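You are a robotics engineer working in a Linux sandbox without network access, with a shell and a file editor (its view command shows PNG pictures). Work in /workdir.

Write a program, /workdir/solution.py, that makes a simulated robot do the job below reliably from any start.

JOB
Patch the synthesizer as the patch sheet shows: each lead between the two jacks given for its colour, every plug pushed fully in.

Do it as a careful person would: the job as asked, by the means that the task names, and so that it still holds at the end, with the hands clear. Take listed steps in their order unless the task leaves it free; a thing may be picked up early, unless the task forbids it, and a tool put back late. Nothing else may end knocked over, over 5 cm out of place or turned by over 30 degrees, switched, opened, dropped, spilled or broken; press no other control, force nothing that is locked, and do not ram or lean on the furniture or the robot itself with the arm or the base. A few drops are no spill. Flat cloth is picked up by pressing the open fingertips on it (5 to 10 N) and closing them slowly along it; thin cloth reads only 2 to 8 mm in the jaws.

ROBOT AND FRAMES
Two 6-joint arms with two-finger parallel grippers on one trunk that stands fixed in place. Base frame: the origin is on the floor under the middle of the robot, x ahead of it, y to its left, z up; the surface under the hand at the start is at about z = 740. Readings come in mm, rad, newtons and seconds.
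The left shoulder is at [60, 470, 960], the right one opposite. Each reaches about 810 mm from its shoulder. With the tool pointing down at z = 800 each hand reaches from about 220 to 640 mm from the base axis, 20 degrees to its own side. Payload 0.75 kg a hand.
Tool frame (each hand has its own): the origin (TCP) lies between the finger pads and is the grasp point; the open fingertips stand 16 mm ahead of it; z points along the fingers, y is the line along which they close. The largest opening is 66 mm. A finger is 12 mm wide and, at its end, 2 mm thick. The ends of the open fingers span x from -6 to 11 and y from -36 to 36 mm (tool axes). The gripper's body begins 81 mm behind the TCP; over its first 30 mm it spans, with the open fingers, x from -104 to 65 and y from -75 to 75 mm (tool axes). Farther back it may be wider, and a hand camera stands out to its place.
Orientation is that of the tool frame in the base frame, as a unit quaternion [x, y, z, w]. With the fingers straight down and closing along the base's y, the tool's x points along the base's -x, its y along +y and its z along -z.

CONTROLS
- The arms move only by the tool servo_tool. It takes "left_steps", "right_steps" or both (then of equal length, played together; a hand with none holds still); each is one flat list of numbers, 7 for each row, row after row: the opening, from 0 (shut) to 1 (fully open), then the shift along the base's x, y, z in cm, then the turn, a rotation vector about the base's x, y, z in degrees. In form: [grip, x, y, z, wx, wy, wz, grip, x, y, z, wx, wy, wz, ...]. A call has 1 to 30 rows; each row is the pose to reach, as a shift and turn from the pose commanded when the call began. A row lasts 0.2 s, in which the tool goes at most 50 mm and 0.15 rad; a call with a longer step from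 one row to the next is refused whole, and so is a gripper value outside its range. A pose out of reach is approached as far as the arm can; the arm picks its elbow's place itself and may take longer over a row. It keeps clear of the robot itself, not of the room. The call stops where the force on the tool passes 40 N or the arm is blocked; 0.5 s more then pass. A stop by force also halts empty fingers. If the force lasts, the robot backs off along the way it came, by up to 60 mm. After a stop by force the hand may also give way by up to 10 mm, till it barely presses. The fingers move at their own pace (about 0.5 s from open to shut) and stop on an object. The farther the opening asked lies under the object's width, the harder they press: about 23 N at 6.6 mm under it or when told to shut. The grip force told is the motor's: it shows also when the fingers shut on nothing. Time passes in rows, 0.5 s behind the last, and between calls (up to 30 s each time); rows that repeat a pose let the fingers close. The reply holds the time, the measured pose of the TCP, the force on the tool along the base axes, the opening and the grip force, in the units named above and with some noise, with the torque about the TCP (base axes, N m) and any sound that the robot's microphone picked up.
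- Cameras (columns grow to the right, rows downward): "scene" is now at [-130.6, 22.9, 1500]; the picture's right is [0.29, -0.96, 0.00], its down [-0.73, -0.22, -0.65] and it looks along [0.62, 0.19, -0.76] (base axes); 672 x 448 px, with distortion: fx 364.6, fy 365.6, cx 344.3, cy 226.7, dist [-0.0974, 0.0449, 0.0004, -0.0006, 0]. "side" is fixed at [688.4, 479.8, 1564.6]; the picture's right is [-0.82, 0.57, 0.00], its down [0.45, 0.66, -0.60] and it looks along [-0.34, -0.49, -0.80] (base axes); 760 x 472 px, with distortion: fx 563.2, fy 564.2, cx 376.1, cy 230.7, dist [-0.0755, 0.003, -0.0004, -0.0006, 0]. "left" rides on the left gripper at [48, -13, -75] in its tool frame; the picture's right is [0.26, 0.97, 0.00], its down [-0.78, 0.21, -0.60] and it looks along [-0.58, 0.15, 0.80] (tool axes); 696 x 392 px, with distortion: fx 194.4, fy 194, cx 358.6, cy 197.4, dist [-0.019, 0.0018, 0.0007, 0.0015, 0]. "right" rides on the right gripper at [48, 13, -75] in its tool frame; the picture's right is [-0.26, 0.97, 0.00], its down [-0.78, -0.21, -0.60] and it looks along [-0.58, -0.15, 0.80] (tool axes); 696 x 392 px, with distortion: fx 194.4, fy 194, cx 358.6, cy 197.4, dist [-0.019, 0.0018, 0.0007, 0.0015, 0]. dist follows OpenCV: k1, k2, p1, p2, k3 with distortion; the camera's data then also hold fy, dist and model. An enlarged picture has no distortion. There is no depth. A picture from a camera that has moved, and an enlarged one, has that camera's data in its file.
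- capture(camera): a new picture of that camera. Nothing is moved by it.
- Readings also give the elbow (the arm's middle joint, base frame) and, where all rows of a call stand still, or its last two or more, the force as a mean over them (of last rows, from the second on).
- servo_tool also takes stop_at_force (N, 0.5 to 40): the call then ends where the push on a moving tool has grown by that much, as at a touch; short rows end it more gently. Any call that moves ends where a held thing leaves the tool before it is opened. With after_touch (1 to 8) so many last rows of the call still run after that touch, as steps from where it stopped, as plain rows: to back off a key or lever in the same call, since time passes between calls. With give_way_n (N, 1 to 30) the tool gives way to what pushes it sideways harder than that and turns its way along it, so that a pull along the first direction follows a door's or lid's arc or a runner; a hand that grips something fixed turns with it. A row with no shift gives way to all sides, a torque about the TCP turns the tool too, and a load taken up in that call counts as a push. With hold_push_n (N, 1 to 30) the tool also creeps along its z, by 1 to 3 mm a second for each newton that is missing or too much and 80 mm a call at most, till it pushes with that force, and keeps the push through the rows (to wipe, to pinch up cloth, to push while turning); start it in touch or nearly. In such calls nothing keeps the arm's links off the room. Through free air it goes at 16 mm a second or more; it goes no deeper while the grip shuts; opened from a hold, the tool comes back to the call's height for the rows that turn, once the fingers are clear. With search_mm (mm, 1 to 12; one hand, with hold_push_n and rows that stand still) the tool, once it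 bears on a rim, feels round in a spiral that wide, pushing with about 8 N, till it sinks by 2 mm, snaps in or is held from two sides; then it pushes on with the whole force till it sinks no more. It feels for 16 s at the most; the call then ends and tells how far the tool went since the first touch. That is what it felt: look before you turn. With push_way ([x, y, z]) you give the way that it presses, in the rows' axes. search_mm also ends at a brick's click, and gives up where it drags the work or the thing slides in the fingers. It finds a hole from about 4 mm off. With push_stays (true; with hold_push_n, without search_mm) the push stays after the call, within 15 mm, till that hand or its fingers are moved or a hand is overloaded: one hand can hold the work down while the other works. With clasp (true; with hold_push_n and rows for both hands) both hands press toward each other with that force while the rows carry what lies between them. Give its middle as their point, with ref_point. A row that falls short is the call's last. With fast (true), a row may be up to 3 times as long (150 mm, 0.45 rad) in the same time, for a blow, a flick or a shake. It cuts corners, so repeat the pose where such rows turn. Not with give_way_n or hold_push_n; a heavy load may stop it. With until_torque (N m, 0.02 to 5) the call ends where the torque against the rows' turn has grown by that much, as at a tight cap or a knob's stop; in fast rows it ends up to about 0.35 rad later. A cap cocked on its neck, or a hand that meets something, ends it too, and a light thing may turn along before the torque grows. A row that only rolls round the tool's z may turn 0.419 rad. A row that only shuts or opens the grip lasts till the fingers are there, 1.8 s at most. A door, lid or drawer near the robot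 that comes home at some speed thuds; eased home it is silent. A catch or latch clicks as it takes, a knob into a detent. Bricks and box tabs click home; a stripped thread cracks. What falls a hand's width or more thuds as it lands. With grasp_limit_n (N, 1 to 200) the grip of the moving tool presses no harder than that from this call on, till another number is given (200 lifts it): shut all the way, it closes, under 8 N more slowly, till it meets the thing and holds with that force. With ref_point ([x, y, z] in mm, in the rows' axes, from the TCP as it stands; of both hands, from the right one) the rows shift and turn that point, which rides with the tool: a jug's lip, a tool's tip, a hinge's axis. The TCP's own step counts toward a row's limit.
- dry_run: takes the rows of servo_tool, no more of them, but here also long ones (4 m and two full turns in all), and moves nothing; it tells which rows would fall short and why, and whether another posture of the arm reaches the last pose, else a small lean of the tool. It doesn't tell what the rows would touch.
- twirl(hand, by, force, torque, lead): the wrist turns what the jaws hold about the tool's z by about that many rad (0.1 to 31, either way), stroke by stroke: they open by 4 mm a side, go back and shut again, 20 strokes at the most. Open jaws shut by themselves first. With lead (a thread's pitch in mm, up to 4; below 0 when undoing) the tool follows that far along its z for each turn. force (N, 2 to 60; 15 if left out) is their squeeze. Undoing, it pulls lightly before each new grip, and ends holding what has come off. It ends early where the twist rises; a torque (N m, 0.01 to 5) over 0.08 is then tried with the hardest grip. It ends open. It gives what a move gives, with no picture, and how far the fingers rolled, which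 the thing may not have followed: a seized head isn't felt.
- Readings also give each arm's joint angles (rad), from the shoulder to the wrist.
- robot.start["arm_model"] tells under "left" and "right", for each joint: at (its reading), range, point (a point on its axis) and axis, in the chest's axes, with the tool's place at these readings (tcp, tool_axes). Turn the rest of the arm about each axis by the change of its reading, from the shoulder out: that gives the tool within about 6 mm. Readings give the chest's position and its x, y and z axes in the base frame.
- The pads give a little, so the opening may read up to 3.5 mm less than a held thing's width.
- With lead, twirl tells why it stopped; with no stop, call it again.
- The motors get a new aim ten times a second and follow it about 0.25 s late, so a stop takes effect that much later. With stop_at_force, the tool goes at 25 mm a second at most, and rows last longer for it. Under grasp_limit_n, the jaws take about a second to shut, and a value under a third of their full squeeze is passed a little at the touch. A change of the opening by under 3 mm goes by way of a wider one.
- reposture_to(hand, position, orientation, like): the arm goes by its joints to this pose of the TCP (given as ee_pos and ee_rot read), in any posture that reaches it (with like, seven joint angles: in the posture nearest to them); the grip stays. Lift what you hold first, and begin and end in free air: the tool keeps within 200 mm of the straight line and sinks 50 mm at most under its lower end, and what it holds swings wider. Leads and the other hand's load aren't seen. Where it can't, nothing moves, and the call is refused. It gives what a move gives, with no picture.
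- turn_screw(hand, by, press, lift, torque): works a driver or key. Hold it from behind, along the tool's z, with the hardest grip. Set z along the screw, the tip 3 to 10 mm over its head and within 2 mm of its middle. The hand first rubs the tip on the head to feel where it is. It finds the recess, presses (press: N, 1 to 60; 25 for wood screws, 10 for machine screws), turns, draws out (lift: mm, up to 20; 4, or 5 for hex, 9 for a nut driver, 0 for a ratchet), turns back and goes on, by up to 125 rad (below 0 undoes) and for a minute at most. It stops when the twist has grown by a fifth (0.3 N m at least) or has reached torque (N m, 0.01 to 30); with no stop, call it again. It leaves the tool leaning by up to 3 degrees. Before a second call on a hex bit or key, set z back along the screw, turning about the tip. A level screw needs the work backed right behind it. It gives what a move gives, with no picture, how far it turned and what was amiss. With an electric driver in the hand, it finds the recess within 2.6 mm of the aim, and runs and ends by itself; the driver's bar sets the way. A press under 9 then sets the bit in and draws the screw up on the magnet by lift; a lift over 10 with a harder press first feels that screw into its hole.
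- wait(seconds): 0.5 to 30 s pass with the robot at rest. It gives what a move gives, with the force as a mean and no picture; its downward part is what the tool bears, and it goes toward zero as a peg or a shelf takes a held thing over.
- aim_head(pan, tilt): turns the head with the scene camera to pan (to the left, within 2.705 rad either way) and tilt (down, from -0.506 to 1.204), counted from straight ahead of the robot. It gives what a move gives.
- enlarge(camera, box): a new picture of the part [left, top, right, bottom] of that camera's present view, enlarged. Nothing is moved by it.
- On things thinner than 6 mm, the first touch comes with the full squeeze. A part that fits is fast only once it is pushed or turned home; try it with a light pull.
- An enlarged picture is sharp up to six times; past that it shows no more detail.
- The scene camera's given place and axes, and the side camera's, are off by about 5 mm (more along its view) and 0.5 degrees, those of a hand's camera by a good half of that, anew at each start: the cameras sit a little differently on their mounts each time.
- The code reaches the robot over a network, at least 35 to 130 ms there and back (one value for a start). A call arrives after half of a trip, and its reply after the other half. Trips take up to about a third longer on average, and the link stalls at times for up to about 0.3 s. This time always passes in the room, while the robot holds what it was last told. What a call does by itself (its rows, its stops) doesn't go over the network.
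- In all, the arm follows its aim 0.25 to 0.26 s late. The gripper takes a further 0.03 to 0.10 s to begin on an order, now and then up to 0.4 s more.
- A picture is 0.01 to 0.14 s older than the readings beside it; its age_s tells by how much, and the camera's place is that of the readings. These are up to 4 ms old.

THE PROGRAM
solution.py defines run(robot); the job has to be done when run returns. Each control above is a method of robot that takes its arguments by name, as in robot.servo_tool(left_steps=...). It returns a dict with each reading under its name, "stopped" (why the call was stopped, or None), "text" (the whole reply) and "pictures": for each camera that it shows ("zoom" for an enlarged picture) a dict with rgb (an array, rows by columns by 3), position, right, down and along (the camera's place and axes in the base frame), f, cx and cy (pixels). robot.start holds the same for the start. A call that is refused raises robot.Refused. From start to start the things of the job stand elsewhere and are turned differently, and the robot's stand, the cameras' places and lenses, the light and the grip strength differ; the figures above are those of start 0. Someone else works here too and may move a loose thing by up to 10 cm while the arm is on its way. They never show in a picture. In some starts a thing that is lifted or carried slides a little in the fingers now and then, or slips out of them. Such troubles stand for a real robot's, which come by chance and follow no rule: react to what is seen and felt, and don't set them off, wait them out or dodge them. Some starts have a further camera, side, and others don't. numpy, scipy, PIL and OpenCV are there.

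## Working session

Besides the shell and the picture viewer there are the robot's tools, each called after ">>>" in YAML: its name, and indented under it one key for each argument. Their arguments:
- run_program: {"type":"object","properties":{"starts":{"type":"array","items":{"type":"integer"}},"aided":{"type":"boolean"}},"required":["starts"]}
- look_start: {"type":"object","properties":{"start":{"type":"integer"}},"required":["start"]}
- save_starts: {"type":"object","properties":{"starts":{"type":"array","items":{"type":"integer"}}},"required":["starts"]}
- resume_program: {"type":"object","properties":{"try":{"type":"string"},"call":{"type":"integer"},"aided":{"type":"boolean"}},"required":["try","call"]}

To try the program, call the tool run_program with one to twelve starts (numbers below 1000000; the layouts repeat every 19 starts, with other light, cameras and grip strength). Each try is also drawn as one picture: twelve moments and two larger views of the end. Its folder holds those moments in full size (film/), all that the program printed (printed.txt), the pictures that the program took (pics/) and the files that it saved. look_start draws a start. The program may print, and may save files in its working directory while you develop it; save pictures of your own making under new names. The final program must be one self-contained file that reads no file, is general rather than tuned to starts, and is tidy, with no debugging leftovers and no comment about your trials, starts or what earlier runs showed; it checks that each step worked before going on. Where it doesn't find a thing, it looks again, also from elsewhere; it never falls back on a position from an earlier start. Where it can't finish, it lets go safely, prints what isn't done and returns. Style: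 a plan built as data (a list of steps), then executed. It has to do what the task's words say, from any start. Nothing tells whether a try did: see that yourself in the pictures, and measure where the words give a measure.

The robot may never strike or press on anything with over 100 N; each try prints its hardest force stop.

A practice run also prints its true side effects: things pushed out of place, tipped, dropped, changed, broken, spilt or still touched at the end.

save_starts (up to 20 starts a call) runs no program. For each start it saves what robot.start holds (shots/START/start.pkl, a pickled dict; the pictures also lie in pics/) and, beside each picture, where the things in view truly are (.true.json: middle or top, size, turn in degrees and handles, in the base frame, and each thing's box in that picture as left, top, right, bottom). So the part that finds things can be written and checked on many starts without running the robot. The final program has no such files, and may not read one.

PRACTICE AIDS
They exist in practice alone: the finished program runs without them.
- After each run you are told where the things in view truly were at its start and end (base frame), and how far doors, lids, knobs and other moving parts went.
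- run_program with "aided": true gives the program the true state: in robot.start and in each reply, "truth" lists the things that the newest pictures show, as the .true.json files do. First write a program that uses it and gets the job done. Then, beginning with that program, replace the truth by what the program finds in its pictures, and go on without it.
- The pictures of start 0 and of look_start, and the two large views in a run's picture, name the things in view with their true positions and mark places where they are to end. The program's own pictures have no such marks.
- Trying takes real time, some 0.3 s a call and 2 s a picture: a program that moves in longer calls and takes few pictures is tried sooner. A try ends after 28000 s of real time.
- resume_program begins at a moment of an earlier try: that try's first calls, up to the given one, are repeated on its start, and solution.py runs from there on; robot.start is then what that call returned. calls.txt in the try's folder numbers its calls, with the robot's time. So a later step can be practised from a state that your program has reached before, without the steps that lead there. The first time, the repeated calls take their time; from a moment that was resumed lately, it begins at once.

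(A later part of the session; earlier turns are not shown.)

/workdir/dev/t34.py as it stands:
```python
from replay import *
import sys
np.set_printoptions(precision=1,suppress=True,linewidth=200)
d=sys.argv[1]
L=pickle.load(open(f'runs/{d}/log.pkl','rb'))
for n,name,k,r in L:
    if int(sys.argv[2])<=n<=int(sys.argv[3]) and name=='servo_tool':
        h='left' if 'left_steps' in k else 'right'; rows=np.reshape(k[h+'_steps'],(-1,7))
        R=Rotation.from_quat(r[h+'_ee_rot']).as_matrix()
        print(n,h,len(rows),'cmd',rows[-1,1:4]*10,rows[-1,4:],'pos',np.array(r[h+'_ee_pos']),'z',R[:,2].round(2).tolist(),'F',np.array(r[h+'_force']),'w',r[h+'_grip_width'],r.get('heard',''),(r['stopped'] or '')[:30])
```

View /workdir/v/a.png

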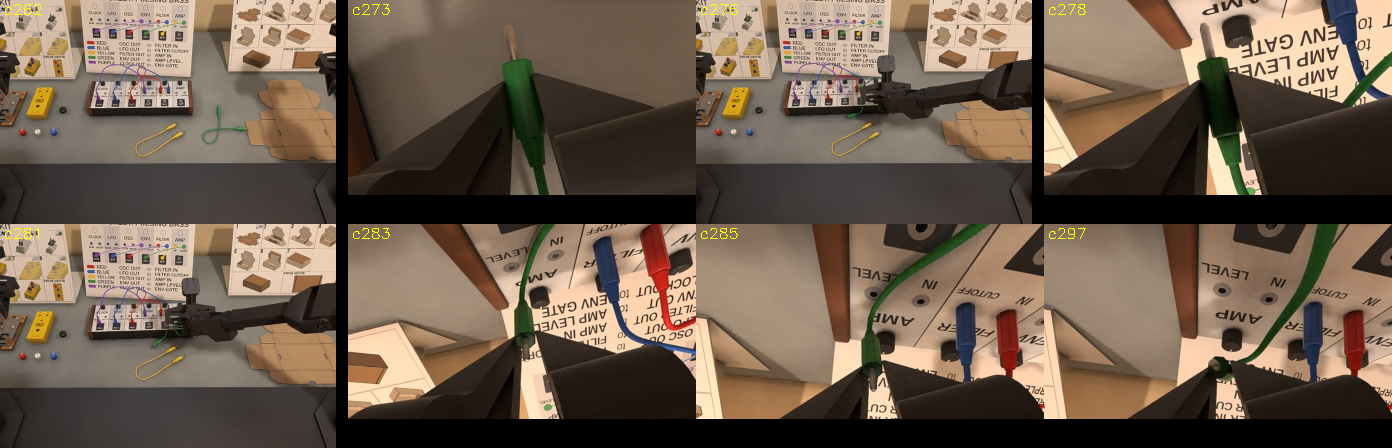

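```bash
cd /workdir && cat dev/t41.py | head -20; python3 dev/t41.py 031_start49 274 275 4 | cut -c1-150; python3 dev/t34.py 031_start64 352 357 | cut -c1-200; grep -c "held unseen" runs/031_*/out.txt runs/026_*/out.txt | grep -v ':0'; grep -h " held \[" runs/031_*/out.txt runs/026_*/out.txt | awk '{for(i=1;i<=NF;i++) if($i=="fit" && ($(i+2)=="inf" || $(i+2)>0.55)) print}' | cut -c1-150 | tr -s ' '
```

```text
from replay import *
import sys
np.set_printoptions(precision=0,suppress=True,linewidth=200)
d=sys.argv[1]
L=pickle.load(open(f'runs/{d}/log.pkl','rb')); prev=None
for n,name,k,r in L:
    if int(sys.argv[2])<=n<=int(sys.argv[3]) and name=='servo_tool':
        h='left' if 'left_steps' in k else 'right'; rows=np.reshape(k[h+'_steps'],(-1,7))
        R0=Rotation.from_quat(prev[h+'_ee_rot']).as_matrix(); t0=np.array(prev[h+'_ee_pos'])
        print(n,h,len(rows),'w',r[h+'_grip_width'],r.get('heard',''))
        for i in list(range(2,len(rows)-1,int(sys.argv[4]) if len(sys.argv)>4 else 4))+[len(rows)-1]:
            R=rotation(np.radians(rows[i,4:]))@R0; print('   ',i,t0+10*rows[i,1:4],'z',R[:,2].round(1).tolist(),'x',R[:,0].round(1).tolist())
    if 'left_ee_pos' in r: prev=r
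274 right 30 w 9.4 
    2 [ 424. -172.  858.] z [0.6, -0.0, -0.8] x [0.8, -0.1, 0.6]
    6 [ 420. -176.  929.] z [0.6, -0.0, -0.8] x [0.8, -0.1, 0.6]
    10 [ 385. -174.  988.] z [0.6, -0.0, -0.8] x [0.8, -0.1, 0.6]
    14 [ 331. -178. 1036.] z [0.6, -0.0, -0.8] x [0.8, -0.1, 0.6]
    18 [ 318. -161. 1036.] z [0.6, -0.0, -0.8] x [0.7, -0.4, 0.6]
    22 [ 316. -136. 1036.] z [0.6, -0.0, -0.8] x [0.5, -0.7, 0.4]
    26 [ 311. -112. 1035.] z [0.7, 0.0, -0.7] x [0.2, -1.0, 0.2]
    29 [ 306.  -93. 1034.] z [0.7, 0.0, -0.7] x [-0.0, -1.0, -0.1]
275 right 30 w 9.4 pop
    2 [ 304.  -75. 1047.] z [0.7, 0.0, -0.7] x [-0.3, -0.9, -0.3]
    6 [ 293.  -50. 1045.] z [0.8, 0.1, -0.6] x [-0.5, -0.6, -0.6]
    10 [ 280.  -25. 1042.] z [0.8, 0.1, -0.6] x [-0.6, -0.2, -0.8]
    14 [ 276.  -19. 1021.] z [0.8, 0.1, -0.6] x [-0.6, -0.1, -0.8]
    18 [294. -21. 957.] z [0.8, 0.1, -0.6] x [-0.6, -0.1, -0.8]
    22 [357. -34. 913.] z [0.8, 0.1, -0.6] x [-0.6, -0.1, -0.8]
    26 [411. -59. 863.] z [0.8, 0.1, -0.6] x [-0.6, -0.1, -0.8]
    29 [448. -53. 852.] z [0.8, 0.1, -0.6] x [-0.6, -0.1, -0.8]
352 right 26 cmd [-174.6   42.9  213.9] [-5.8  9.7 46.1] pos [ 340.6 -177.3 1044. ] z [0.14, -0.0, -0.99] F [-3.2 -2.3 -2.6] w 9.4  
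353 right 25 cmd [   7.4  -95.  -211.9] [ 4.2  2.3 56.5] pos [ 346.8 -272.9  825.3] z [-0.02, 0.15, -0.99] F [ 2.5  1.6 -1.8] w 9.4  
354 right 8 cmd [ -5.4  -0.1 -79.4] [-0.6  2.   0.3] pos [ 345.5 -271.2  759.6] z [-0.03, 0.16, -0.99] F [-2.2 -3.6 14.2] w 9.8  
355 right 3 cmd [0. 0. 0.] [0. 0. 0.] pos [ 345.3 -270.4  759.8] z [-0.03, 0.16, -0.99] F [-1.1 -0.1  0.4] w 17.9  stopped in row 1 (right hand):
357 right 3 cmd [ -0.7 -16.4  -5.1] [ 0.2  0.2 -0.1] pos [ 348.1 -279.3  759.4] z [-0.02, 0.17, -0.98] F [ 0.5  5.6 10.8] w 17.8  
283 held [ 9. -1.4 22.1] tip [11.7 -1.2 62.9] tilt 86.6 0.3 fit 0.49 inf w 10.1
285 held [10.3 -0.5 15.5] tip [13.6 -1.6 56.2] tilt 85.4 -2.1 fit 0.51 0.69 w 10.1
297 held [-22. 35.1 99.9] tip [ -5.2 57.8 120.6] tilt 29.4 44.8 fit 0.48 inf w 10.0
299 held [-54.2 75.6 115. ] tip [-56.3 104.2 123.1] tilt -129.6 56.5 fit 0.52 inf w 10.0
97 held [ 4.4 0.8 -10.5] tip [30.7 1.5 15.4] tilt 29.2 1.4 fit 0.46 0.7 w 9.8
147 held [-6.9 -0.8 8.3] tip [23. -1.1 22.7] tilt 5.0 -0.7 fit 0.28 0.64 w 9.6
522 held [-8.4 -1.4 11.6] tip [15.9 -1.6 6.1] tilt -36.5 -0.4 fit 0.32 0.72 w 9.4
54 held [-4. -0.1 8.8] tip [24.7 -1.4 12.2] tilt -16.9 -2.5 fit 0.27 0.63 w 9.4
```

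```bash
cd /workdir && ls && wc -l src/*.py && cat src/65_pick.py
```

```text
build.sh
dev
mont.py
pics
runs
shots
solution.py
src
src_019
src_020
src_021
src_024
src_026
src_031
start0
v
   70 src/00_head.py
  147 src/10_geometry.py
   49 src/20_colour.py
   48 src/25_fingers.py
  167 src/30_plug.py
  143 src/40_panel.py
   28 src/42_sheet.py
   97 src/45_arm.py
  228 src/50_hand.py
  211 src/55_bench.py
  182 src/60_grasp.py
  151 src/65_pick.py
  128 src/70_insert.py
  290 src/80_job.py
 1939 total
# ---------------------------------------------------------------- picking a plug up

def spot_plug(hand, colour, plug, far):
    """Where the hand's camera shows a resting plug to be, by the hand's own readings."""
    guess = plug.moved(hand.pose.inv())
    sight = Sight(hand, colour, guess.middle, 2.2 if far else 3)
    seen = sight.search(guess, 30) if far else sight.plug(guess)
    if seen is None:
        raise Setback(f"the {colour} plug is not where it was")
    hand.raw = seen #DEV
    log(' found', (sight.tempered(seen, guess, 0.4).middle - guess.middle) @ hand.pose.R.T, describe(seen.moved(hand.pose)), round(seen.misfit, 2)) if far else None #DEV
    return sight.tempered(seen, guess, 0.4 if far else 1).moved(hand.pose)


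class Approach:
    """Brings the open fingers round a resting plug, looking after each move.

    tilts holds the sets of tilts to choose another grasp from, the preferred set first.
    """

    def __init__(self, hand, bench, colour, plug, grasp, tilts):
        self.hand, self.bench, self.colour, self.grasp, self.tilts = hand, bench, colour, grasp, tilts
        self.planned = self.found = plug
        self.floor = -np.inf

    def levelled(self, middle):
        """A plug like the found one, round a middle; one that lies nearly flat is taken to lie flat."""
        way = unit(self.found.way * [1, 1, self.found.way[2] < -0.2])
        return Plug(middle + way * BODY / 2, way)

    def pose(self, back):
        return grasp_pose(self.grasp.held, self.grasp.side, self.levelled(self.found.middle), back)

    def look(self, far=False):
        found = spot_plug(self.hand, self.colour, self.found, far)
        ray = found.middle - self.hand.pose(self.hand.mount.t)
        self.found = found.moved(Pose(t=ray / ray[2] * max(self.floor - found.middle[2], 0)))

    def grasp_stands(self):
        """Chooses the grasp anew if the plug lies otherwise than planned. Returns whether the hand is turned for it."""
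        hand, planned = self.hand, self.planned
        shift = (self.found.middle - planned.middle) * [1, 1, 0]
        astray = np.linalg.norm(shift) > 16 or min(hand.chain.ease(self.pose(back)) for back in (0, 20)) < 0.4
        way = self.levelled(planned.middle).way
        if astray or angle_between(way, planned.way) > 10:
            rise = resting_height(way) - resting_height(planned.way)
            self.planned = self.levelled(planned.middle + astray * shift + rise * UP)
            grasps = (best_grasp(hand, self.bench, self.planned, tilts, near=hand.pose) for tilts in self.tilts)
            self.grasp = next(filter(None, grasps), None)
            if self.grasp is None:
                raise Setback(f"the {hand.name} hand has no room at the {self.colour} plug")
            log(' regrasp', astray, describe(self.planned), round(tilt_of(self.grasp.held)), self.grasp.side, round(self.grasp.cost, 1), round(hand.pose.turn_to(self.pose(0)))) #DEV
        return hand.pose.turn_to(self.pose(0)) < 22

    def step(self, backs, limits):
        """Moves on toward the plug and looks. Returns the miss as a share of its limits: aside, deep and along."""
        hand, held = self.hand, self.grasp.held
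        hand.move(*map(self.pose, backs), pace=4 + backs[-1] / 4)
        if backs[-1] == 0 and hand.touches():
            self.floor = min(hand.pose(held.middle)[2] + 0.5, self.found.middle[2] + 6)
        self.look()
        target = self.pose(backs[-1])
        miss = (hand.pose.inv()(target(held.middle)) - held.middle) @ axes(held.way, ACROSS)
        log(' back', backs[-1], 'miss', miss, 'tilt', round(tilt_of(hand.raw), 1), round(np.degrees(hand.raw.way[1]), 1), 'fit', round(hand.raw.misfit, 2), 'F', hand.force, 'z', round(self.found.middle[2], 1)) #DEV
        return max(*np.abs(miss) / limits, hand.pose.turn_to(target) / 9)

    def draw_near(self):
        hand, hover = self.hand, self.pose(60)
        hand.grip = LOOK_OPENING
        hand.travel(hand.raised(hover, hover.t[2] + 90), hover)
        self.look(far=True)
        miss = np.inf
        for allowed in (1, 1, 1, 1, 2, 2, 2, 2):
            if not self.grasp_stands():
                hand.travel(hand.raised(hand.pose, self.pose(45).t[2]), self.pose(55), pace=15)
                self.look(far=True)
                miss = np.inf
            elif miss < allowed and hand.pose.turn_to(self.pose(0)) < 9 * allowed:
                return
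            else:
                hand.grip = PICK_OPENING
                miss = self.step([20], [3, 6, 5])
        raise Setback(f"the fingers do not come to rest over the {self.colour} plug")

    def run(self):
        """Returns the plug between the fingers, in the tool's axes."""
        hand, backs = self.hand, [13, 0]
        self.draw_near()
        for allowed in (1, 1, 1.4, 2, 2):
            if self.step(backs, [3, 2.8, 2]) < allowed:
                if hand.force[2] > 1.5 * TOUCH_FORCE:
                    hand.move(hand.pose.shifted(0.5 * UP), strain=0)
                return self.found.moved(hand.pose.inv())
            backs = [7, 0] if hand.touches() else [0]
        raise Setback(f"the fingers do not come to rest round the {self.colour} plug")


def pick(hand, bench, colour, plug, grasp, tilts):
    """Grasps a plug under the hand camera's eye and lifts it. Returns it in the tool's axes."""
    seen = Approach(hand, bench, colour, plug, grasp, tilts).run()
    hand.set_grip(0)
    log(' closed', hand.opening, hand.force) #DEV
    if not hand.holds_plug():
        raise Setback(f"the fingers did not close on the {colour} plug alone")
    return lift_plug(hand, colour, Plug(seen.shoulder * [1, 0, 1], seen.way * [1, 0, 1]))


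def swivel(hand, colour, held, poses):
    """Presses the held plug on the table through some poses, the fingers loose. Returns it as it is held then."""
    hand.travel(hand.raised(hand.pose, PANEL_Z + 70), hand.raised(poses[0], TABLE_Z + 90), pace=20)
    hand.move(poses[0].shifted(3 * UP), pace=10)
    hand.grip = hand.opening - 1.5
    for pose in poses[1:]:
        hand.press(pose, GRIP_POINT, -5 * UP)
        log('  swivel', hand.pose.t - pose.t, round(hand.pose.turn_to(pose), 1), hand.opening, hand.reading('grip_force'), hand.force) #DEV
    hand.set_grip(0)
    return lift_plug(hand, colour, swivelled(held))


def rake(hand, colour, plug, raking):
    """Draws a plug that can't be grasped into the open."""
    hand.grip = RELEASE_OPENING
    hand.travel(hand.raised(raking.over, raking.over.t[2] + 90), raking.over)
    shift = (spot_plug(hand, colour, plug, far=True).middle - plug.middle) * [1, 1, 0]
    hand.set_grip(0)
    hand.move(raking.start.toward(raking.over, 0.3).shifted(shift))
    for pose in (raking.start, raking.end):
        hand.press(pose.shifted(shift), FINGERTIPS, -3 * UP)
        log('  rake', hand.pose.t - pose.t - shift, hand.force) #DEV
    hand.move(hand.pose.shifted(20 * UP))


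def lift_plug(hand, colour, held):
    hand.lift(20)
    hand.move(hand.raised(hand.pose, hand.pose.t[2] + 30), pace=10)
    return check_held(hand, colour, held)


def check_held(hand, colour, held, sight=None):
    """The held plug, as known so far and as the hand's camera shows it now."""
    if not hand.holds_plug():
        raise Setback(f"the {colour} plug slipped out of the fingers")
    sight = sight or Sight(hand, colour, held.middle, 3)
    seen, unmoved = sight.plug(held), sight.fit(held, [0.01, 0.3, 0.3, 0.3, 0.01])
    if seen is None:
        log(' held unseen', round(unmoved.misfit, 2)) #DEV
        return held
    log(' held', seen.at(-GRIP_ALONG) - GRIP_POINT, 'tip', seen.tip, 'tilt', round(tilt_of(seen), 1), round(np.degrees(seen.way[1]), 1), 'fit', round(seen.misfit, 2), round(unmoved.misfit, 2), 'w', hand.opening) #DEV
    if seen.misfit < 0.6 * unmoved.misfit:
        return sight.tempered(seen, held)
    return sight.tempered(seen, held, 0.5) if seen.misfit < min(1.1 * unmoved.misfit, 0.3) else unmoved
```

```bash
cd /workdir && cat src/80_job.py
```

```text
# ---------------------------------------------------------------- the job

Choice = namedtuple("Choice", "cost hand plug grasp jack")
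Step = namedtuple("Step", "colour jacks ends")
TRIES = 12

# The ways to set a lead's free end down, one after the other: how far toward its own jack, where along
# the panel's y, and by how many degrees the hand rolls, so that the cable hangs to that side.
LANDINGS = [(35, -185, 0), (130, -160, 40), (-130, -160, -40), (80, -185, 40)]

# How hard the free end may be to take up after each of these landings, and what is assumed where it doesn't show.
BEARABLE_COSTS, UNSEEN_COST = (7, 8, 9, 10, 14, 14, 14, 20, 30, 30, 30, 30), 12


class Patcher:
    def __init__(self, robot):
        self.robot = robot
        self.troubles = (Setback, robot.Refused)
        self.hands = [Hand(robot, name) for name in ("left", "right")]
        self.bench = Bench(robot)
        self.tried, self.landings = [], cycle(LANDINGS)

    def let_go(self, hand):
        """Opens the fingers a little, draws them off whatever they are at and parks the hand."""
        for rise in (20, -5, 60):
            try:
                if hand.grip < RELEASE_OPENING:
                    hand.set_grip(RELEASE_OPENING)
                if hand.pose.t[2] < PANEL_Z + ARCH_HEIGHT:
                    back = -hand.pose.R[:, 2]
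                    path = [hand.pose.shifted(by * back) for by in (6, 14, 24)] if hand.aim_known else [hand.pose]
                    path.append(path[-1].shifted(90 * back * [1, 1, 0] + rise * UP))
                    hand.travel(*map(hand.raised, path), pace=20)
                hand.park()
                return
            except self.troubles as trouble:
                print(f"Drawing back: {trouble}")
                log('SETBACK let_go', trouble) #DEV
                snapshot(self) #DEV

    def attempt(self, action, subject):
        """Does one thing; whatever comes of it, the hands are clear afterwards."""
        try:
            action(subject)
        except self.troubles as trouble:
            print(f"Setback: {trouble}")
            log('SETBACK', trouble, truth(getattr(subject, 'colour', ''))) #DEV
            snapshot(self) #DEV
        for hand in self.hands:
            self.let_go(hand)

    def calibrate(self, hand):
        """Shows the panel to the hand's camera, to tie the hand's readings to the scene camera's."""
        bench, held = self.bench, held_plug()
        for module in ("LFO", "OSC", "CLOCK") if hand.name == "left" else ("FILTER", "ENV", "AMP"):
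            jack = f"{module} OUT"
            stance = best_stance(hand, bench, held, None, jack)
            if stance:
                pose = bench.panel @ jack_axes(jack, stance.facing) @ upright(held, HOVER + [20, 0, 5])
                hand.travel(hand.raised(pose, PANEL_Z + 130), hand.raised(pose))
                tool = hand.over_panel(hand.look(held.at(0), 2), bench.picture, bench.panel.inv() @ hand.pose, True)
                if tool:
                    hand.chain.calibrate(hand.joints, bench.panel @ tool)
                    hand.take(hand.reply)
                    log('drift', hand.name, hand.chain.shift, np.degrees(hand.chain.error[3:])) #DEV
                    return

    def review(self, plan):
        """Looks at the panel and notes which of the plan's jacks hold their plug, and where it is not home."""
        bench = self.bench
        view = bench.view_panel() or bench.find_panel()
        colours, wanted = Colours(view.rgb), {jack: step.colour for step in plan for jack in step.jacks}
        heights = {jack: bench.seat_height(view, colours, jack, colour) for jack, colour in wanted.items()}
        before = set(bench.seated) #DEV
        bench.seated = {jack: wanted[jack] for jack in wanted if heights[jack] is not None}
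        bench.proud = {jack: heights[jack] for jack in bench.seated if heights[jack] > 1.9}
        log('GONE', before ^ set(bench.seated), bench.proud) if bench.proud or before != set(bench.seated) else None #DEV

    def far_eyes(self):
        yield self.bench.head
        if "side" in self.robot.start["pictures"]:
            yield Eye(self.robot, "side").tied_to(self.bench.panel)

    def viewpoints(self):
        """The cameras to look for a plug with, one after the other."""
        yield from self.far_eyes()
        for hand, x in product(self.hands, (self.bench.panel.t[0], 260)):
            lookout = Pose(rotation([0, -0.5, 0]) @ hand.rest.R, [x, 0.35 * hand.rest.t[1], hand.rest.t[2]])
            hand.travel(hand.raised(lookout))
            yield Eye(self.robot, hand.name, hand.pose @ hand.mount)
            hand.park()

    def stances(self, hand, step, held=held_plug()):
        """How the hand would face each open jack of a step, if it can."""
        stances = {jack: best_stance(hand, self.bench, held, step.colour, jack)
                   for jack in step.jacks if jack not in self.bench.seated}
        log(' stances', hand.name, {j: (round(s.cost, 1), round(np.degrees(s.facing) - 90)) for j, s in stances.items() if s}) #DEV
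        return {jack: stance for jack, stance in stances.items() if stance}

    def best_choice(self, step, plugs):
        """The best way to go on with these plugs, or None; without a jack if the plug must first be laid elsewhere.

        A lead's first plug goes to the harder jack, since its second one has to be taken as it lies.
        """
        stances = {hand: self.stances(hand, step) for hand in self.hands}
        if not any(stances.values()):
            raise Setback(f"no hand can get at the jacks of the {step.colour} lead")
        hardship = {jack: np.mean([min(own[jack].cost, 8) if jack in own else 8 for own in stances.values()])
                    for jack in step.jacks}
        choices = []
        for hand, (plug, crowding) in product(self.hands, plugs):
            doubt = 30 * crowding + 20 * max(plug.misfit - 0.45, 0)
            doubt += 2 * self.tries_at(plug, self.hands) + 5 * self.tries_at(plug, [hand])
            grasp = best_grasp(hand, self.bench, plug, self.tilts(step))
            for jack, stance in self.stances(hand, step, grasp.held).items() if grasp else ():
                cost = stance.cost + 0.5 * (max(hardship.values()) - hardship[jack])
                choices.append(Choice(doubt + grasp.cost + cost, hand, plug, grasp, jack))
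            if grasp := best_grasp(hand, self.bench, plug, MOVING_TILTS):
                choices.append(Choice(doubt + grasp.cost + 17, hand, plug, grasp, None))
            elif raking := plug.misfit < 0.5 and best_raking(hand, self.bench, plug):
                choices.append(Choice(doubt + raking.cost + 40, hand, plug, raking, None))
        return min(choices, key=lambda choice: choice.cost, default=None)

    def tilts(self, step):
        """An anchored lead springs back when its plug is laid elsewhere, so that plug is rather swivelled."""
        return PLUGGING_TILTS if self.anchor(step) is None else SWIVELLING_TILTS

    def anchor(self, step):
        """Where one end of a step's lead is plugged in, or None."""
        return next((self.bench.panel(JACKS[jack]) for jack in step.jacks if jack in self.bench.seated), None)

    def tries_at(self, plug, hands):
        return sum(tried.hand in hands and np.linalg.norm(plug.middle - tried.plug.middle) < 20 for tried in self.tried)

    def choices(self, step):
        """The best choice for a plug that stands proud of its jack, then for the loose ones from each viewpoint."""
        bench = self.bench
        for jack in set(step.jacks) & set(bench.proud):
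            log('UNPLUG', jack) #DEV
            del bench.seated[jack]
            yield self.best_choice(step, [Loose(Plug(bench.panel(JACKS[jack]) + bench.proud[jack] * UP, -UP), 0)])
            bench.seated[jack] = step.colour
        doubtful = [tried.plug for tried in self.tried if tried.plug.misfit > 0.5]
        shunned = [plug for plug in doubtful if self.tries_at(plug, self.hands) > 1]
        for worst in (0.62, 0.8):
            for eye in self.viewpoints():
                if plugs := bench.loose_plugs(eye, step.colour, worst, shunned):
                    log(' eye', eye.camera, [round(float(p.crowding), 2) for p in plugs], 'truth', truth(step.colour)) #DEV
                    yield self.best_choice(step, plugs)

    def choose(self, step):
        choice = next(filter(None, self.choices(step)), None)
        if choice is None:
            self.tried.clear()
            raise Setback(f"no {step.colour} plug can be found and grasped")
        log(' choice', choice.hand.name, choice.plug.at(-11), describe(choice.plug), *(['RAKE'] if isinstance(choice.grasp, Raking) else ['tilt', round(tilt_of(choice.grasp.held)), choice.grasp.side]), round(choice.grasp.cost, 1), choice.jack) #DEV
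        self.tried.append(choice)
        for hand in self.hands:
            hand.park()
        return choice

    def hoisting(self, hand):
        """The way up, to peel a lead off whatever holds it, and on to where it hangs before the synthesizer."""
        x, y, z = self.bench.panel.inv()(hand.pose.t)
        place = self.bench.panel([x, min(y, -140), z])
        place[0] = max(place[0], self.bench.edge + 80)
        return [hand.raised(hand.pose, TABLE_Z + 220), hand.raised(Pose(hand.pose.R, place), TABLE_Z + 310)]

    def lay_down(self, hand, held, step):
        """Lays a held plug where it can be grasped better; a free lead is laid out behind it."""
        anchor = self.anchor(step)
        takers = [taker for taker in self.hands if self.stances(taker, step)] or self.hands
        for held in (held_plug(tilt_of(held)), held_plug()):
            if pose := best_laying(hand, self.bench, held, anchor, takers):
                break
        else:
            raise Setback(f"there is no place to lay the {step.colour} plug")
        log(' lay down', pose(held.middle), describe(held.moved(pose))) #DEV
        path = [hand.raised(hand.pose, PANEL_Z + 70)]
        if anchor is None:
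            path = [*self.hoisting(hand), *[hand.raised(laying_start(pose, held))] * 3]
        hand.travel(*path, hand.raised(pose, TABLE_Z + 90), pace=20)
        hand.move(pose, pace=10)

    def set_straight(self, hand, held, step):
        """Swivels the held plug of an anchored lead if it needs that. Returns it as it is held then."""
        anchor = self.anchor(step)
        if anchor is not None and abs(tilt_of(held)) < 80 and not fit_for_plugging(held, 14):
            if poses := best_swivelling(hand, self.bench, held, anchor):
                log(' SWIVEL', round(tilt_of(held))) #DEV
                return swivel(hand, step.colour, held, poses)
        return held

    def free_end_cost(self, insertion, step):
        """How hard it would be to take the lead's other plug to its jack, as it lies now."""
        bench = self.bench
        bench.seated[insertion.jack] = step.colour
        try:
            for eye in self.far_eyes():
                if plugs := bench.loose_plugs(eye, step.colour, 0.55, [insertion.held.moved(insertion.hand.pose)]):
                    choice = self.best_choice(step, plugs)
                    log(' LANDED', eye.camera, plugs[0].plug.at(-11), describe(plugs[0].plug), round(float(plugs[0].crowding), 2), choice and (choice.jack, round(choice.grasp.cost, 1), round(choice.cost, 1)), truth(step.colour)) #DEV
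                    return np.inf if choice is None else choice.grasp.cost if choice.jack else choice.cost
            log(' LANDED unseen', truth(step.colour)) #DEV
            return UNSEEN_COST
        finally:
            del bench.seated[insertion.jack]

    def carry(self, insertion, step):
        """Brings the plug over its jack. On the way, a lead's free end is set down in front of the synthesizer."""
        hand, x = insertion.hand, JACKS[insertion.jack][0]
        hover, near = insertion.pose(HOVER), hand.raised(insertion.pose(HOVER + [-35, 0, 15]))
        if self.anchor(step) is not None:
            hand.travel(hand.raised(hand.pose.toward(near, 0.3), near.t[2]), near, hover, pace=20)
            return
        toward, way_up = np.sign(np.mean([JACKS[jack][0] for jack in step.jacks]) - x), self.hoisting(hand)
        for (aside, y, roll), bearable in zip(self.landings, BEARABLE_COSTS):
            R = rotation(np.radians(toward * roll) * insertion.frame.R[:, 0]) @ hover.R
            over = hand.raised(Pose(R, self.bench.panel([x + toward * aside, y, 0])), TABLE_Z + 300)
            way_down = [hand.raised(over.shifted(-70 * UP)), near]
            hand.travel(*way_up, over, over, over, *way_down, hover, pace=20)
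            if not hand.holds_plug() or self.free_end_cost(insertion, step) < bearable:
                return
            insertion.check_grip()
            way_up = [*way_down[::-1], over]

    def plug_in(self, step):
        """Plugs one more end of a lead in, or moves it to where that can be done."""
        bench = self.bench
        _, hand, plug, grasp, jack = self.choose(step)
        if isinstance(grasp, Raking):
            rake(hand, step.colour, plug, grasp)
            return
        held = pick(hand, bench, step.colour, plug, grasp, [self.tilts(step)] * bool(jack) + [MOVING_TILTS])
        held = self.set_straight(hand, held, step) if jack else held
        stance = jack and fit_for_plugging(held) and best_stance(hand, bench, held, step.colour, jack)
        if stance:
            insertion = Insertion(hand, bench, step.colour, jack, held, stance.facing)
            try:
                self.carry(insertion, step)
                insertion.run()
                bench.seated[jack] = step.colour
                self.tried, self.landings = [], cycle(LANDINGS)
                return
            except self.troubles as trouble:
                print(f"At {jack}: {trouble}")
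                log('SETBACK insertion', trouble, truth(step.colour)) #DEV
                snapshot(self) #DEV
                held = insertion.held
                if insertion.tip()[2] < -3:
                    hand.lift(20)
        if hand.holds_plug():
            self.lay_down(hand, held, step)

    def done(self, step):
        return len(set(step.jacks) & set(self.bench.seated) - set(self.bench.proud)) >= step.ends

    def carry_out(self, plan):
        """Works on the first step that the panel doesn't show done, till no such step has a try left."""
        tries = dict.fromkeys(plan, TRIES)
        while step := next((step for step in plan if tries[step] and not self.done(step)), None):
            log('STEP', step, clock()) #DEV
            tries[step] -= 1
            self.attempt(self.plug_in, step)
            self.review(plan)


def make_plan(patch):
    """The steps in order: leads by their outputs from left to right, so that no plug bars the way to a later jack."""
    order = sorted(patch, key=lambda colour: min(JACKS[jack][0] for jack in patch[colour]))
    return [Step(colour, patch[colour], ends) for colour in order for ends in (1, 2)]


def run(robot):
    patcher = Patcher(robot)
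    plan = []
    try:
        for hand in patcher.hands:
            hand.park()
        patcher.bench.find_panel()
        patcher.bench.find_edge()
        plan = make_plan(patcher.bench.read_patch())
        for hand in patcher.hands:
            patcher.attempt(patcher.calibrate, hand)
        patcher.carry_out(plan)
    except patcher.troubles as trouble:
        print(f"Giving up: {trouble}")
    patched = [step.colour for step in plan if step.ends == 2 and patcher.done(step)]
    missing = [colour for colour in HUES if colour not in patched]
    print("Not patched: " + ", ".join(missing) if missing else "Every lead is patched.")
```

```bash
cd /workdir && cat src/50_hand.py src/70_insert.py
```

```text
# ---------------------------------------------------------------- the hands

def enlarged(robot, camera, size, middle, zoom):
    """A new picture round a pixel of a camera's view."""
    extent = np.round(size / zoom)
    corner = np.clip(np.round(np.ravel(middle) - extent / 2), 0, size - extent)
    reply = robot.enlarge(camera=camera, box=[int(n) for n in (*corner, *(corner + extent))])
    return View(reply["pictures"]["zoom"])


def row_count(a, b, pace, turn):
    return int(max(np.linalg.norm(b.t - a.t) / pace, np.linalg.norm(rotvec(b.R @ a.R.T)) / turn)) + 1


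def rows_through(targets, pace, turn=0.12):
    """Poses along straight lines through the targets, without the first, at most pace mm and turn rad apart."""
    poses = []
    for a, b in zip(targets, targets[1:]):
        count = row_count(a, b, pace, turn)
        poses += [a.toward(b, (i + 1) / count) for i in range(count)]
    return poses


class Hand:
    """One arm with its gripper and camera.

    The robot is spoken to by the chain of its motors; all else goes by a calibrated one.
    A joint sticks until its aim leads it by its friction band, so the hand keeps
    track of where in that band each aim lies, and takes up the slack as it sets off.
    """

    def __init__(self, robot, name):
        self.robot, self.name = robot, name
        self.motors, self.chain = Chain(robot.start, name), Chain(robot.start, name)
        self.take(robot.start)
        self.aim, self.slack, self.offset = self.joints, np.zeros(6), np.zeros(6)
        self.aim_known = False
        self.heard = ""
        self.lens = View(robot.start["pictures"][name])
        self.read_mount = self.pose.inv() @ self.lens.pose
        self.mount, self.mount_seen = fit_mount(self.lens, self.read_mount)
        self.grip = FULL_OPENING
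        self.rest = Pose(axes(-UP, [-1, 0, 0]), [300, 420 if name == "left" else -420, TABLE_Z + 260])

    def take(self, reply):
        """Takes in a reply's readings; the finer reading of the tool's place sharpens the joint angles."""
        self.reply = reply
        coarse = self.reading("joint angles")[self.chain.moving]
        read = Pose(Rotation.from_quat(self.reading("ee_rot")).as_matrix(), self.reading("ee_pos"))
        miss, J = self.motors.miss(coarse, read)
        self.joints = coarse + np.linalg.solve(J.T @ J + 100 ** 2 * np.eye(6), J.T @ miss)
        self.pose = self.chain.pose(self.joints)
        self.opening = float(self.reading("grip_width"))
        self.force = self.reading("force")

    def reading(self, what):
        return np.array(self.reply[f"{self.name}_{what}"], float)

    def send(self, aims):
        """Gives the joints these aims, one to a row."""
        command = self.motors.pose(self.aim)
        poses = rows_through([command, *map(self.motors.pose, aims)], 48, 0.145)
        for part in np.array_split(poses, -(-len(poses) // 30)):
            rows = [[self.grip / FULL_OPENING, *(pose.t - command.t) / 10, *np.degrees(rotvec(pose.R @ command.R.T))]
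                    for pose in part]
            self.take(self.robot.servo_tool(**{f"{self.name}_steps": np.ravel(rows).tolist()}))
            self.heard += str(self.reply.get("heard", ""))
            if self.reply["stopped"] or "out of reach" in self.reply["text"]:
                self.aim, self.aim_known = self.joints, False
                raise Setback(self.reply["stopped"] or f"the {self.name} hand fell short")
            command = part[-1]
        self.aim = aims[-1]
        self.robot.aims.append((self.robot.n, self.name, self.aim, self.joints, self.force, self.reading('ft_torque'))) #DEV

    def follow(self, path, strain=None):
        """Goes through joint angles: in free air, or against something with this strain in the joints."""
        start, aims = self.joints, []
        for before, joints in zip([start, *path], path):
            step = joints - before
            self.slack = self.slack + 0.8 * np.minimum(np.abs(step) / 0.002, 1) ** 2 * (np.sign(step) - self.slack)
            self.offset = self.offset * np.exp(-np.abs(step).max())
            sag, band = self.chain.friction(joints)
            aims.append(joints + sag + band * self.slack + self.offset + (0 if strain is None else strain))
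        self.send(aims + aims[-1:])
        if strain is None and not self.touches():
            lead = self.aim - self.joints - sag
            slid = (self.joints - start) * np.sign(step) > 0.1 * band + 0.0005
            self.slack = np.where(slid, np.sign(step), np.clip((lead - self.offset) / band, -1, 1))
            self.offset = np.clip(self.offset + 0.6 * (lead - band * self.slack - self.offset), -0.012, 0.012)

    def joints_at(self, pose, near=None):
        joints = self.chain.solve(pose, near)
        if joints is None or self.chain.room(joints) < 0:
            raise Setback(f"the {self.name} hand can't reach")
        return joints

    def move(self, *targets, pace=4.0, strain=None):
        """Goes in straight lines."""
        path = [self.joints]
        for pose in rows_through([self.pose, *targets], pace):
            path.append(self.joints_at(pose, path[-1]))
        self.follow(path[1:], strain)

    def travel(self, *targets, pace=35.0):
        """Goes by its joints, which is sure to stay within their limits."""
        path, before = [self.joints], self.pose
        for target in targets:
            joints = self.joints_at(target)
            count = max(row_count(before, target, pace, 0.12), int(np.abs(joints - path[-1]).max() / 0.2))
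            path += list(np.linspace(path[-1], joints, count + 1)[1:])
            before = target
        self.follow(path[1:])

    def press(self, target, point, force):
        """Goes to a pose, pushing with a force at a point of the tool."""
        self.move(target, strain=self.chain.strain(self.joints, point, force))

    def lift(self, height):
        """Goes straight up by a little, which makes a light pull; lets go if what it holds is fast."""
        start = self.pose
        self.move(start.shifted(height * UP), pace=7)
        log('  lift', round(self.pose.t[2] - start.t[2] - height, 1), self.force) #DEV
        if self.pose.t[2] < start.t[2] + height - 11:
            self.offset = np.zeros(6)
            self.move(start, strain=0)
            self.set_grip(RELEASE_OPENING)
            raise Setback(f"the plug in the {self.name} hand does not come up")

    def set_grip(self, grip):
        self.grip = grip
        self.send([self.aim] * 3)

    def touches(self):
        return self.force[2] > TOUCH_FORCE

    def holds_plug(self):
        return abs(self.opening - HELD_OPENING) < HELD_SLACK

    def raised(self, pose, z=0.0):
        """The pose at least at a height, drawn in and turned toward the resting pose as far as the arm needs."""
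        pose = pose.shifted(max(z - pose.t[2], 0) * UP)
        inward = unit((self.chain.points[1] - self.chain.wrist(pose)) * [1, 1, 0])
        for drawn, turned in sorted(product(range(13), repeat=2), key=sum):
            easier = pose.toward(Pose(self.rest.R, pose.t), turned / 12).shifted(20 * drawn * inward)
            if self.chain.ease(easier) > 0.5:
                break
        return easier

    def at_rest(self):
        return np.linalg.norm(self.pose.t - self.rest.t) < 30

    def park(self):
        """Goes up and aside, out of the scene camera's view."""
        if not self.at_rest():
            self.travel(self.raised(self.pose, TABLE_Z + 190), self.rest, pace=45)
        if not self.aim_known:
            like = np.zeros(7)
            like[self.chain.moving] = self.aim = self.joints_at(self.rest)
            pose = self.motors.pose(self.aim)
            self.take(self.robot.reposture_to(hand=self.name, position=pose.t.tolist(), like=like.tolist(),
                                              orientation=Rotation.from_matrix(pose.R).as_quat().tolist()))
            self.offset, self.aim_known = np.zeros(6), True

    def look(self, point, zoom):
        """An enlarged picture round a point given in the tool's axes."""
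        return enlarged(self.robot, self.name, self.lens.size, self.lens.pixels(self.mount.inv()(point)), zoom)

    def over_panel(self, view, picture, tool, rough):
        """The tool's pose in the panel's axes, from a close or a rough guess of it; None if the panel doesn't show."""
        hidden = finger_mask(view, self.mount, self.opening, 0.4) | Colours(view.rgb).leads(margin=2)
        spread, reaches = np.array([8, 8, 8, 4, 4, 4.0]), (64, 20, 6, 3) if rough else (20, 6, 3)
        around, neighbours = product((0, -20, 20), (0, -25, 25), [0]), product((0, -56, 56), [0], [0])
        for shifts in (around, neighbours) if rough else ([0],):
            tool, agree = max((track_panel(view, tool.shifted(shift), self.mount, picture, spread, reaches, hidden)
                               for shift in shifts), key=lambda found: found[1])
        log(' agree', agree) #DEV
        return tool if agree >= 12 else None


class Sight:
    """What a hand's camera shows of a lead; plugs are given in the tool's axes."""

    def __init__(self, hand, colour, point, zoom):
        self.mount, self.view = hand.mount, hand.look(point, zoom)
        self.colours = Colours(self.view.rgb)
        self.cover = self.colours.cover(colour)
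        self.fingers = finger_mask(self.view, hand.mount, hand.opening, 0.4)
        self.hidden = self.fingers | self.colours.leads(but=colour)

    def fit(self, guess, spread):
        guess = guess.moved(self.mount.inv())
        return fit_plug(self.view, self.cover, guess, guess.middle, spread, self.hidden).moved(self.mount)

    def search(self, guess, doubt):
        """The plug that shows within doubt (mm) of a guess, or None."""
        expected = guess.moved(self.mount.inv())
        plugs = []
        for pixel, way in plug_shapes(self.cover, self.view.focal[0] / expected.middle[2], 3):
            for sense in (1, -1):
                ray, ways = slanted_ways(self.view, pixel, sense * way, (-30, 0, 30))
                middle = ray * np.linalg.norm(expected.middle)
                if np.linalg.norm(middle - expected.middle) < doubt + 10:
                    plugs += [self.fit(Plug(middle + w * BODY / 2, w).moved(self.mount), [doubt / 2, 8, 8, 15, 12])
                              for w in ways if w @ expected.way > 0.3]

        def unlikeness(plug):
            aside = np.linalg.norm(np.cross(plug.middle - guess.middle, unit(plug.middle - self.mount.t)))
            return plug.misfit + angle_between(plug.way, guess.way) / 300 + aside / (3 * doubt)

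        log('   search', [(round(p.misfit, 2), int(angle_between(p.way, guess.way)), int(np.linalg.norm(p.middle - guess.middle))) for p in plugs]) #DEV
        return min((plug for plug in plugs if plug.misfit < 0.7), key=unlikeness, default=None)

    def plug(self, guess):
        """The plug that is expected close to a guess, or None."""
        plug = self.fit(guess, [4, 4, 4, 6, 6])
        if plug.misfit < 0.35:
            return plug
        plugs = [found for found in (plug, self.search(guess, 20)) if found and found.misfit < 0.7]
        return min(plugs, key=lambda found: found.misfit, default=None)

    def tempered(self, seen, guess, trust=1.0):
        """A seen plug whose distance and slant, which show poorly, are drawn toward those of a guess."""
        ray = unit(seen.middle - self.mount.t)
        doubt = 1 - trust * np.interp(seen.misfit, [0.13, 0.4], [0.9, 0.25])
        slant = (seen.way + doubt * (guess.way - seen.way)) @ ray
        way = unit(seen.way - ray * (seen.way @ ray)) * np.sqrt(1 - slant ** 2) + slant * ray
        middle = seen.middle + doubt * ray * ((guess.middle - seen.middle) @ ray)
        return Plug(middle + way * BODY / 2, way, seen.misfit)
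# ---------------------------------------------------------------- plugging in

# The strokes with which the tip feels for the hole: from and to, the way the hand faces, and how far aside.
STROKES = [(0.5, 4.5, 0.0), (-3.5, 1.5, 0.0), (-2.0, 4.0, 1.1), (-2.0, 4.0, -1.1)]

# The ways in which the jack is swept clear of cables, one after each failed push: degrees from the way the hand faces.
SWEEPS = [180, 0, 135, -135, 180]


class Insertion:
    """Brings a held plug into a jack. Places are in the jack's axes: x the way the hand faces, z up."""

    def __init__(self, hand, bench, colour, jack, held, facing):
        self.hand, self.bench, self.colour, self.jack, self.held = hand, bench, colour, jack, held
        self.on_panel = jack_axes(jack, facing)
        self.frame = bench.panel @ self.on_panel

    def pose(self, tip):
        return self.frame @ upright(self.held, np.array(tip, float))

    def tip(self):
        return self.frame.inv()(self.hand.pose(self.held.tip))

    def check_grip(self, sight=None):
        self.held = check_held(self.hand, self.colour, self.held, sight)
        if not fit_for_plugging(self.held, 23):
            raise Setback(f"the {self.colour} plug turned in the fingers")

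    def sight(self, rough, zoom=2.0):
        """Sees the plug and the panel in one picture, which ties the jack to the arm's readings."""
        hand = self.hand
        sight = Sight(hand, self.colour, self.held.at(np.clip(USUAL_TILT - tilt_of(self.held), 0, PIN)), zoom)
        self.check_grip(sight)
        guess = self.on_panel @ self.frame.inv() @ hand.pose
        tool = hand.over_panel(sight.view, self.bench.picture, guess, rough)
        before = self.tip() #DEV
        if tool is None or np.linalg.norm(tool.t - guess.t) > 30:
            log(' lost', tool and tool.t - guess.t) #DEV
            return False
        self.frame = hand.pose @ tool.inv() @ self.on_panel
        log(' tip', before, '->', self.tip(), truth(self.colour)) #DEV
        return True

    def find_jack(self):
        for aside, zoom in ((0, 2.0), (0, 1.3), (12, 1.3), (-12, 1.3)):
            if aside:
                self.hand.move(self.pose(HOVER + [0, aside, 8]))
            if self.sight(rough=True, zoom=zoom):
                return
        raise Setback("the hand's camera does not find the panel")

    def line_up(self):
        """Brings the tip close over the jack; higher where the camera would else graze the panel."""
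        for _ in range(3):
            over = (7 + 1.7 * max(22 - tilt_of(self.held), 0)) * UP
            self.hand.move(self.pose(over))
            if self.sight(rough=False) and np.linalg.norm(self.tip() - over) < 4:
                return
        raise Setback(f"the {self.colour} plug does not come to rest over its jack")

    def press(self, tip, force):
        self.hand.press(self.pose(tip), self.held.tip, -force * self.frame.R[:, 2])
        log('  press', np.array(tip), force, '->', self.tip(), self.hand.force, self.hand.heard) #DEV
        if not self.hand.holds_plug():
            raise Setback(f"the {self.colour} plug slipped out of the fingers")

    def sinks(self):
        """Whether the pin goes on down where it is."""
        tip = self.tip()
        self.press([*tip[:2], -8], 2)
        return self.tip()[2] < max(min(tip[2] - 1.2, -3), -5)

    def stroke(self, start, end, aside):
        """Sets the tip on the panel and slides it forward. Returns whether it dropped into the jack."""
        place = np.array([start, aside])
        for height in (3.0, 2.0):
            self.hand.move(self.pose([*place, height]))
            log('  lower', self.tip(), self.hand.force) #DEV
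        self.press([*(1.5 * place - 0.5 * self.tip()[:2]), -2], 0.5)
        level, stride = 0.0, 1.5
        for _ in range(9):
            tip = self.tip()
            if tip[2] < level - 1.1:
                if self.sinks():
                    return True
                level = self.tip()[2]
            if tip[0] > end or stride > 4:
                break
            level = min(max(level, tip[2]), 0.6)
            self.press([tip[0] + stride, 1.5 * aside - 0.5 * tip[1], min(tip[2], level) - 0.2], 2.5)
            stride = 1.5 if self.tip()[0] > tip[0] + 0.5 else stride + 1
        return False

    def push(self):
        """Pushes harder and harder till the plug snaps home. Returns whether it did."""
        hand = self.hand
        middle = self.tip()[:2]
        for force in (7, 12, 16, 20, 24, 28):
            self.press([*middle, np.clip(self.tip()[2] - 2, -PIN - 1, -8)], force)
            if "snap" in hand.heard or self.tip()[2] > -4 or np.linalg.norm(self.tip()[:2] - middle) > 3:
                break
        if "snap" in hand.heard:
            self.press([*middle, self.tip()[2] - 1], 10)
        hand.press(hand.pose, self.held.tip, -UP)
        return "snap" in hand.heard

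    def sweep(self, angle):
        """Draws the pin across the jack, as far as the hand has room, to take cables from under the plug."""
        poses = map(self.pose, np.outer(np.linspace(-14, 36, 11), heading(np.radians(angle))))
        poses = [pose for pose in poses if awkwardness(self.hand, self.bench, [pose], RELEASE_OPENING) < np.inf]
        if poses:
            self.hand.move(poses[0].shifted(10 * UP), poses[0], poses[-1], poses[-1].shifted(9 * UP))
            log('  sweep', angle, len(poses), self.tip(), self.hand.force) #DEV

    def run(self):
        self.hand.heard, misses = "", 0
        self.find_jack()
        for angle in SWEEPS:
            self.line_up()
            sunk = any(self.stroke(*stroke) for stroke in STROKES)
            if sunk and self.push():
                return
            self.hand.lift(10 - self.tip()[2])
            misses += not sunk
            if misses == 2:
                break
            self.sweep(angle)
        raise Setback(f"the {self.colour} plug does not go into its jack")
```

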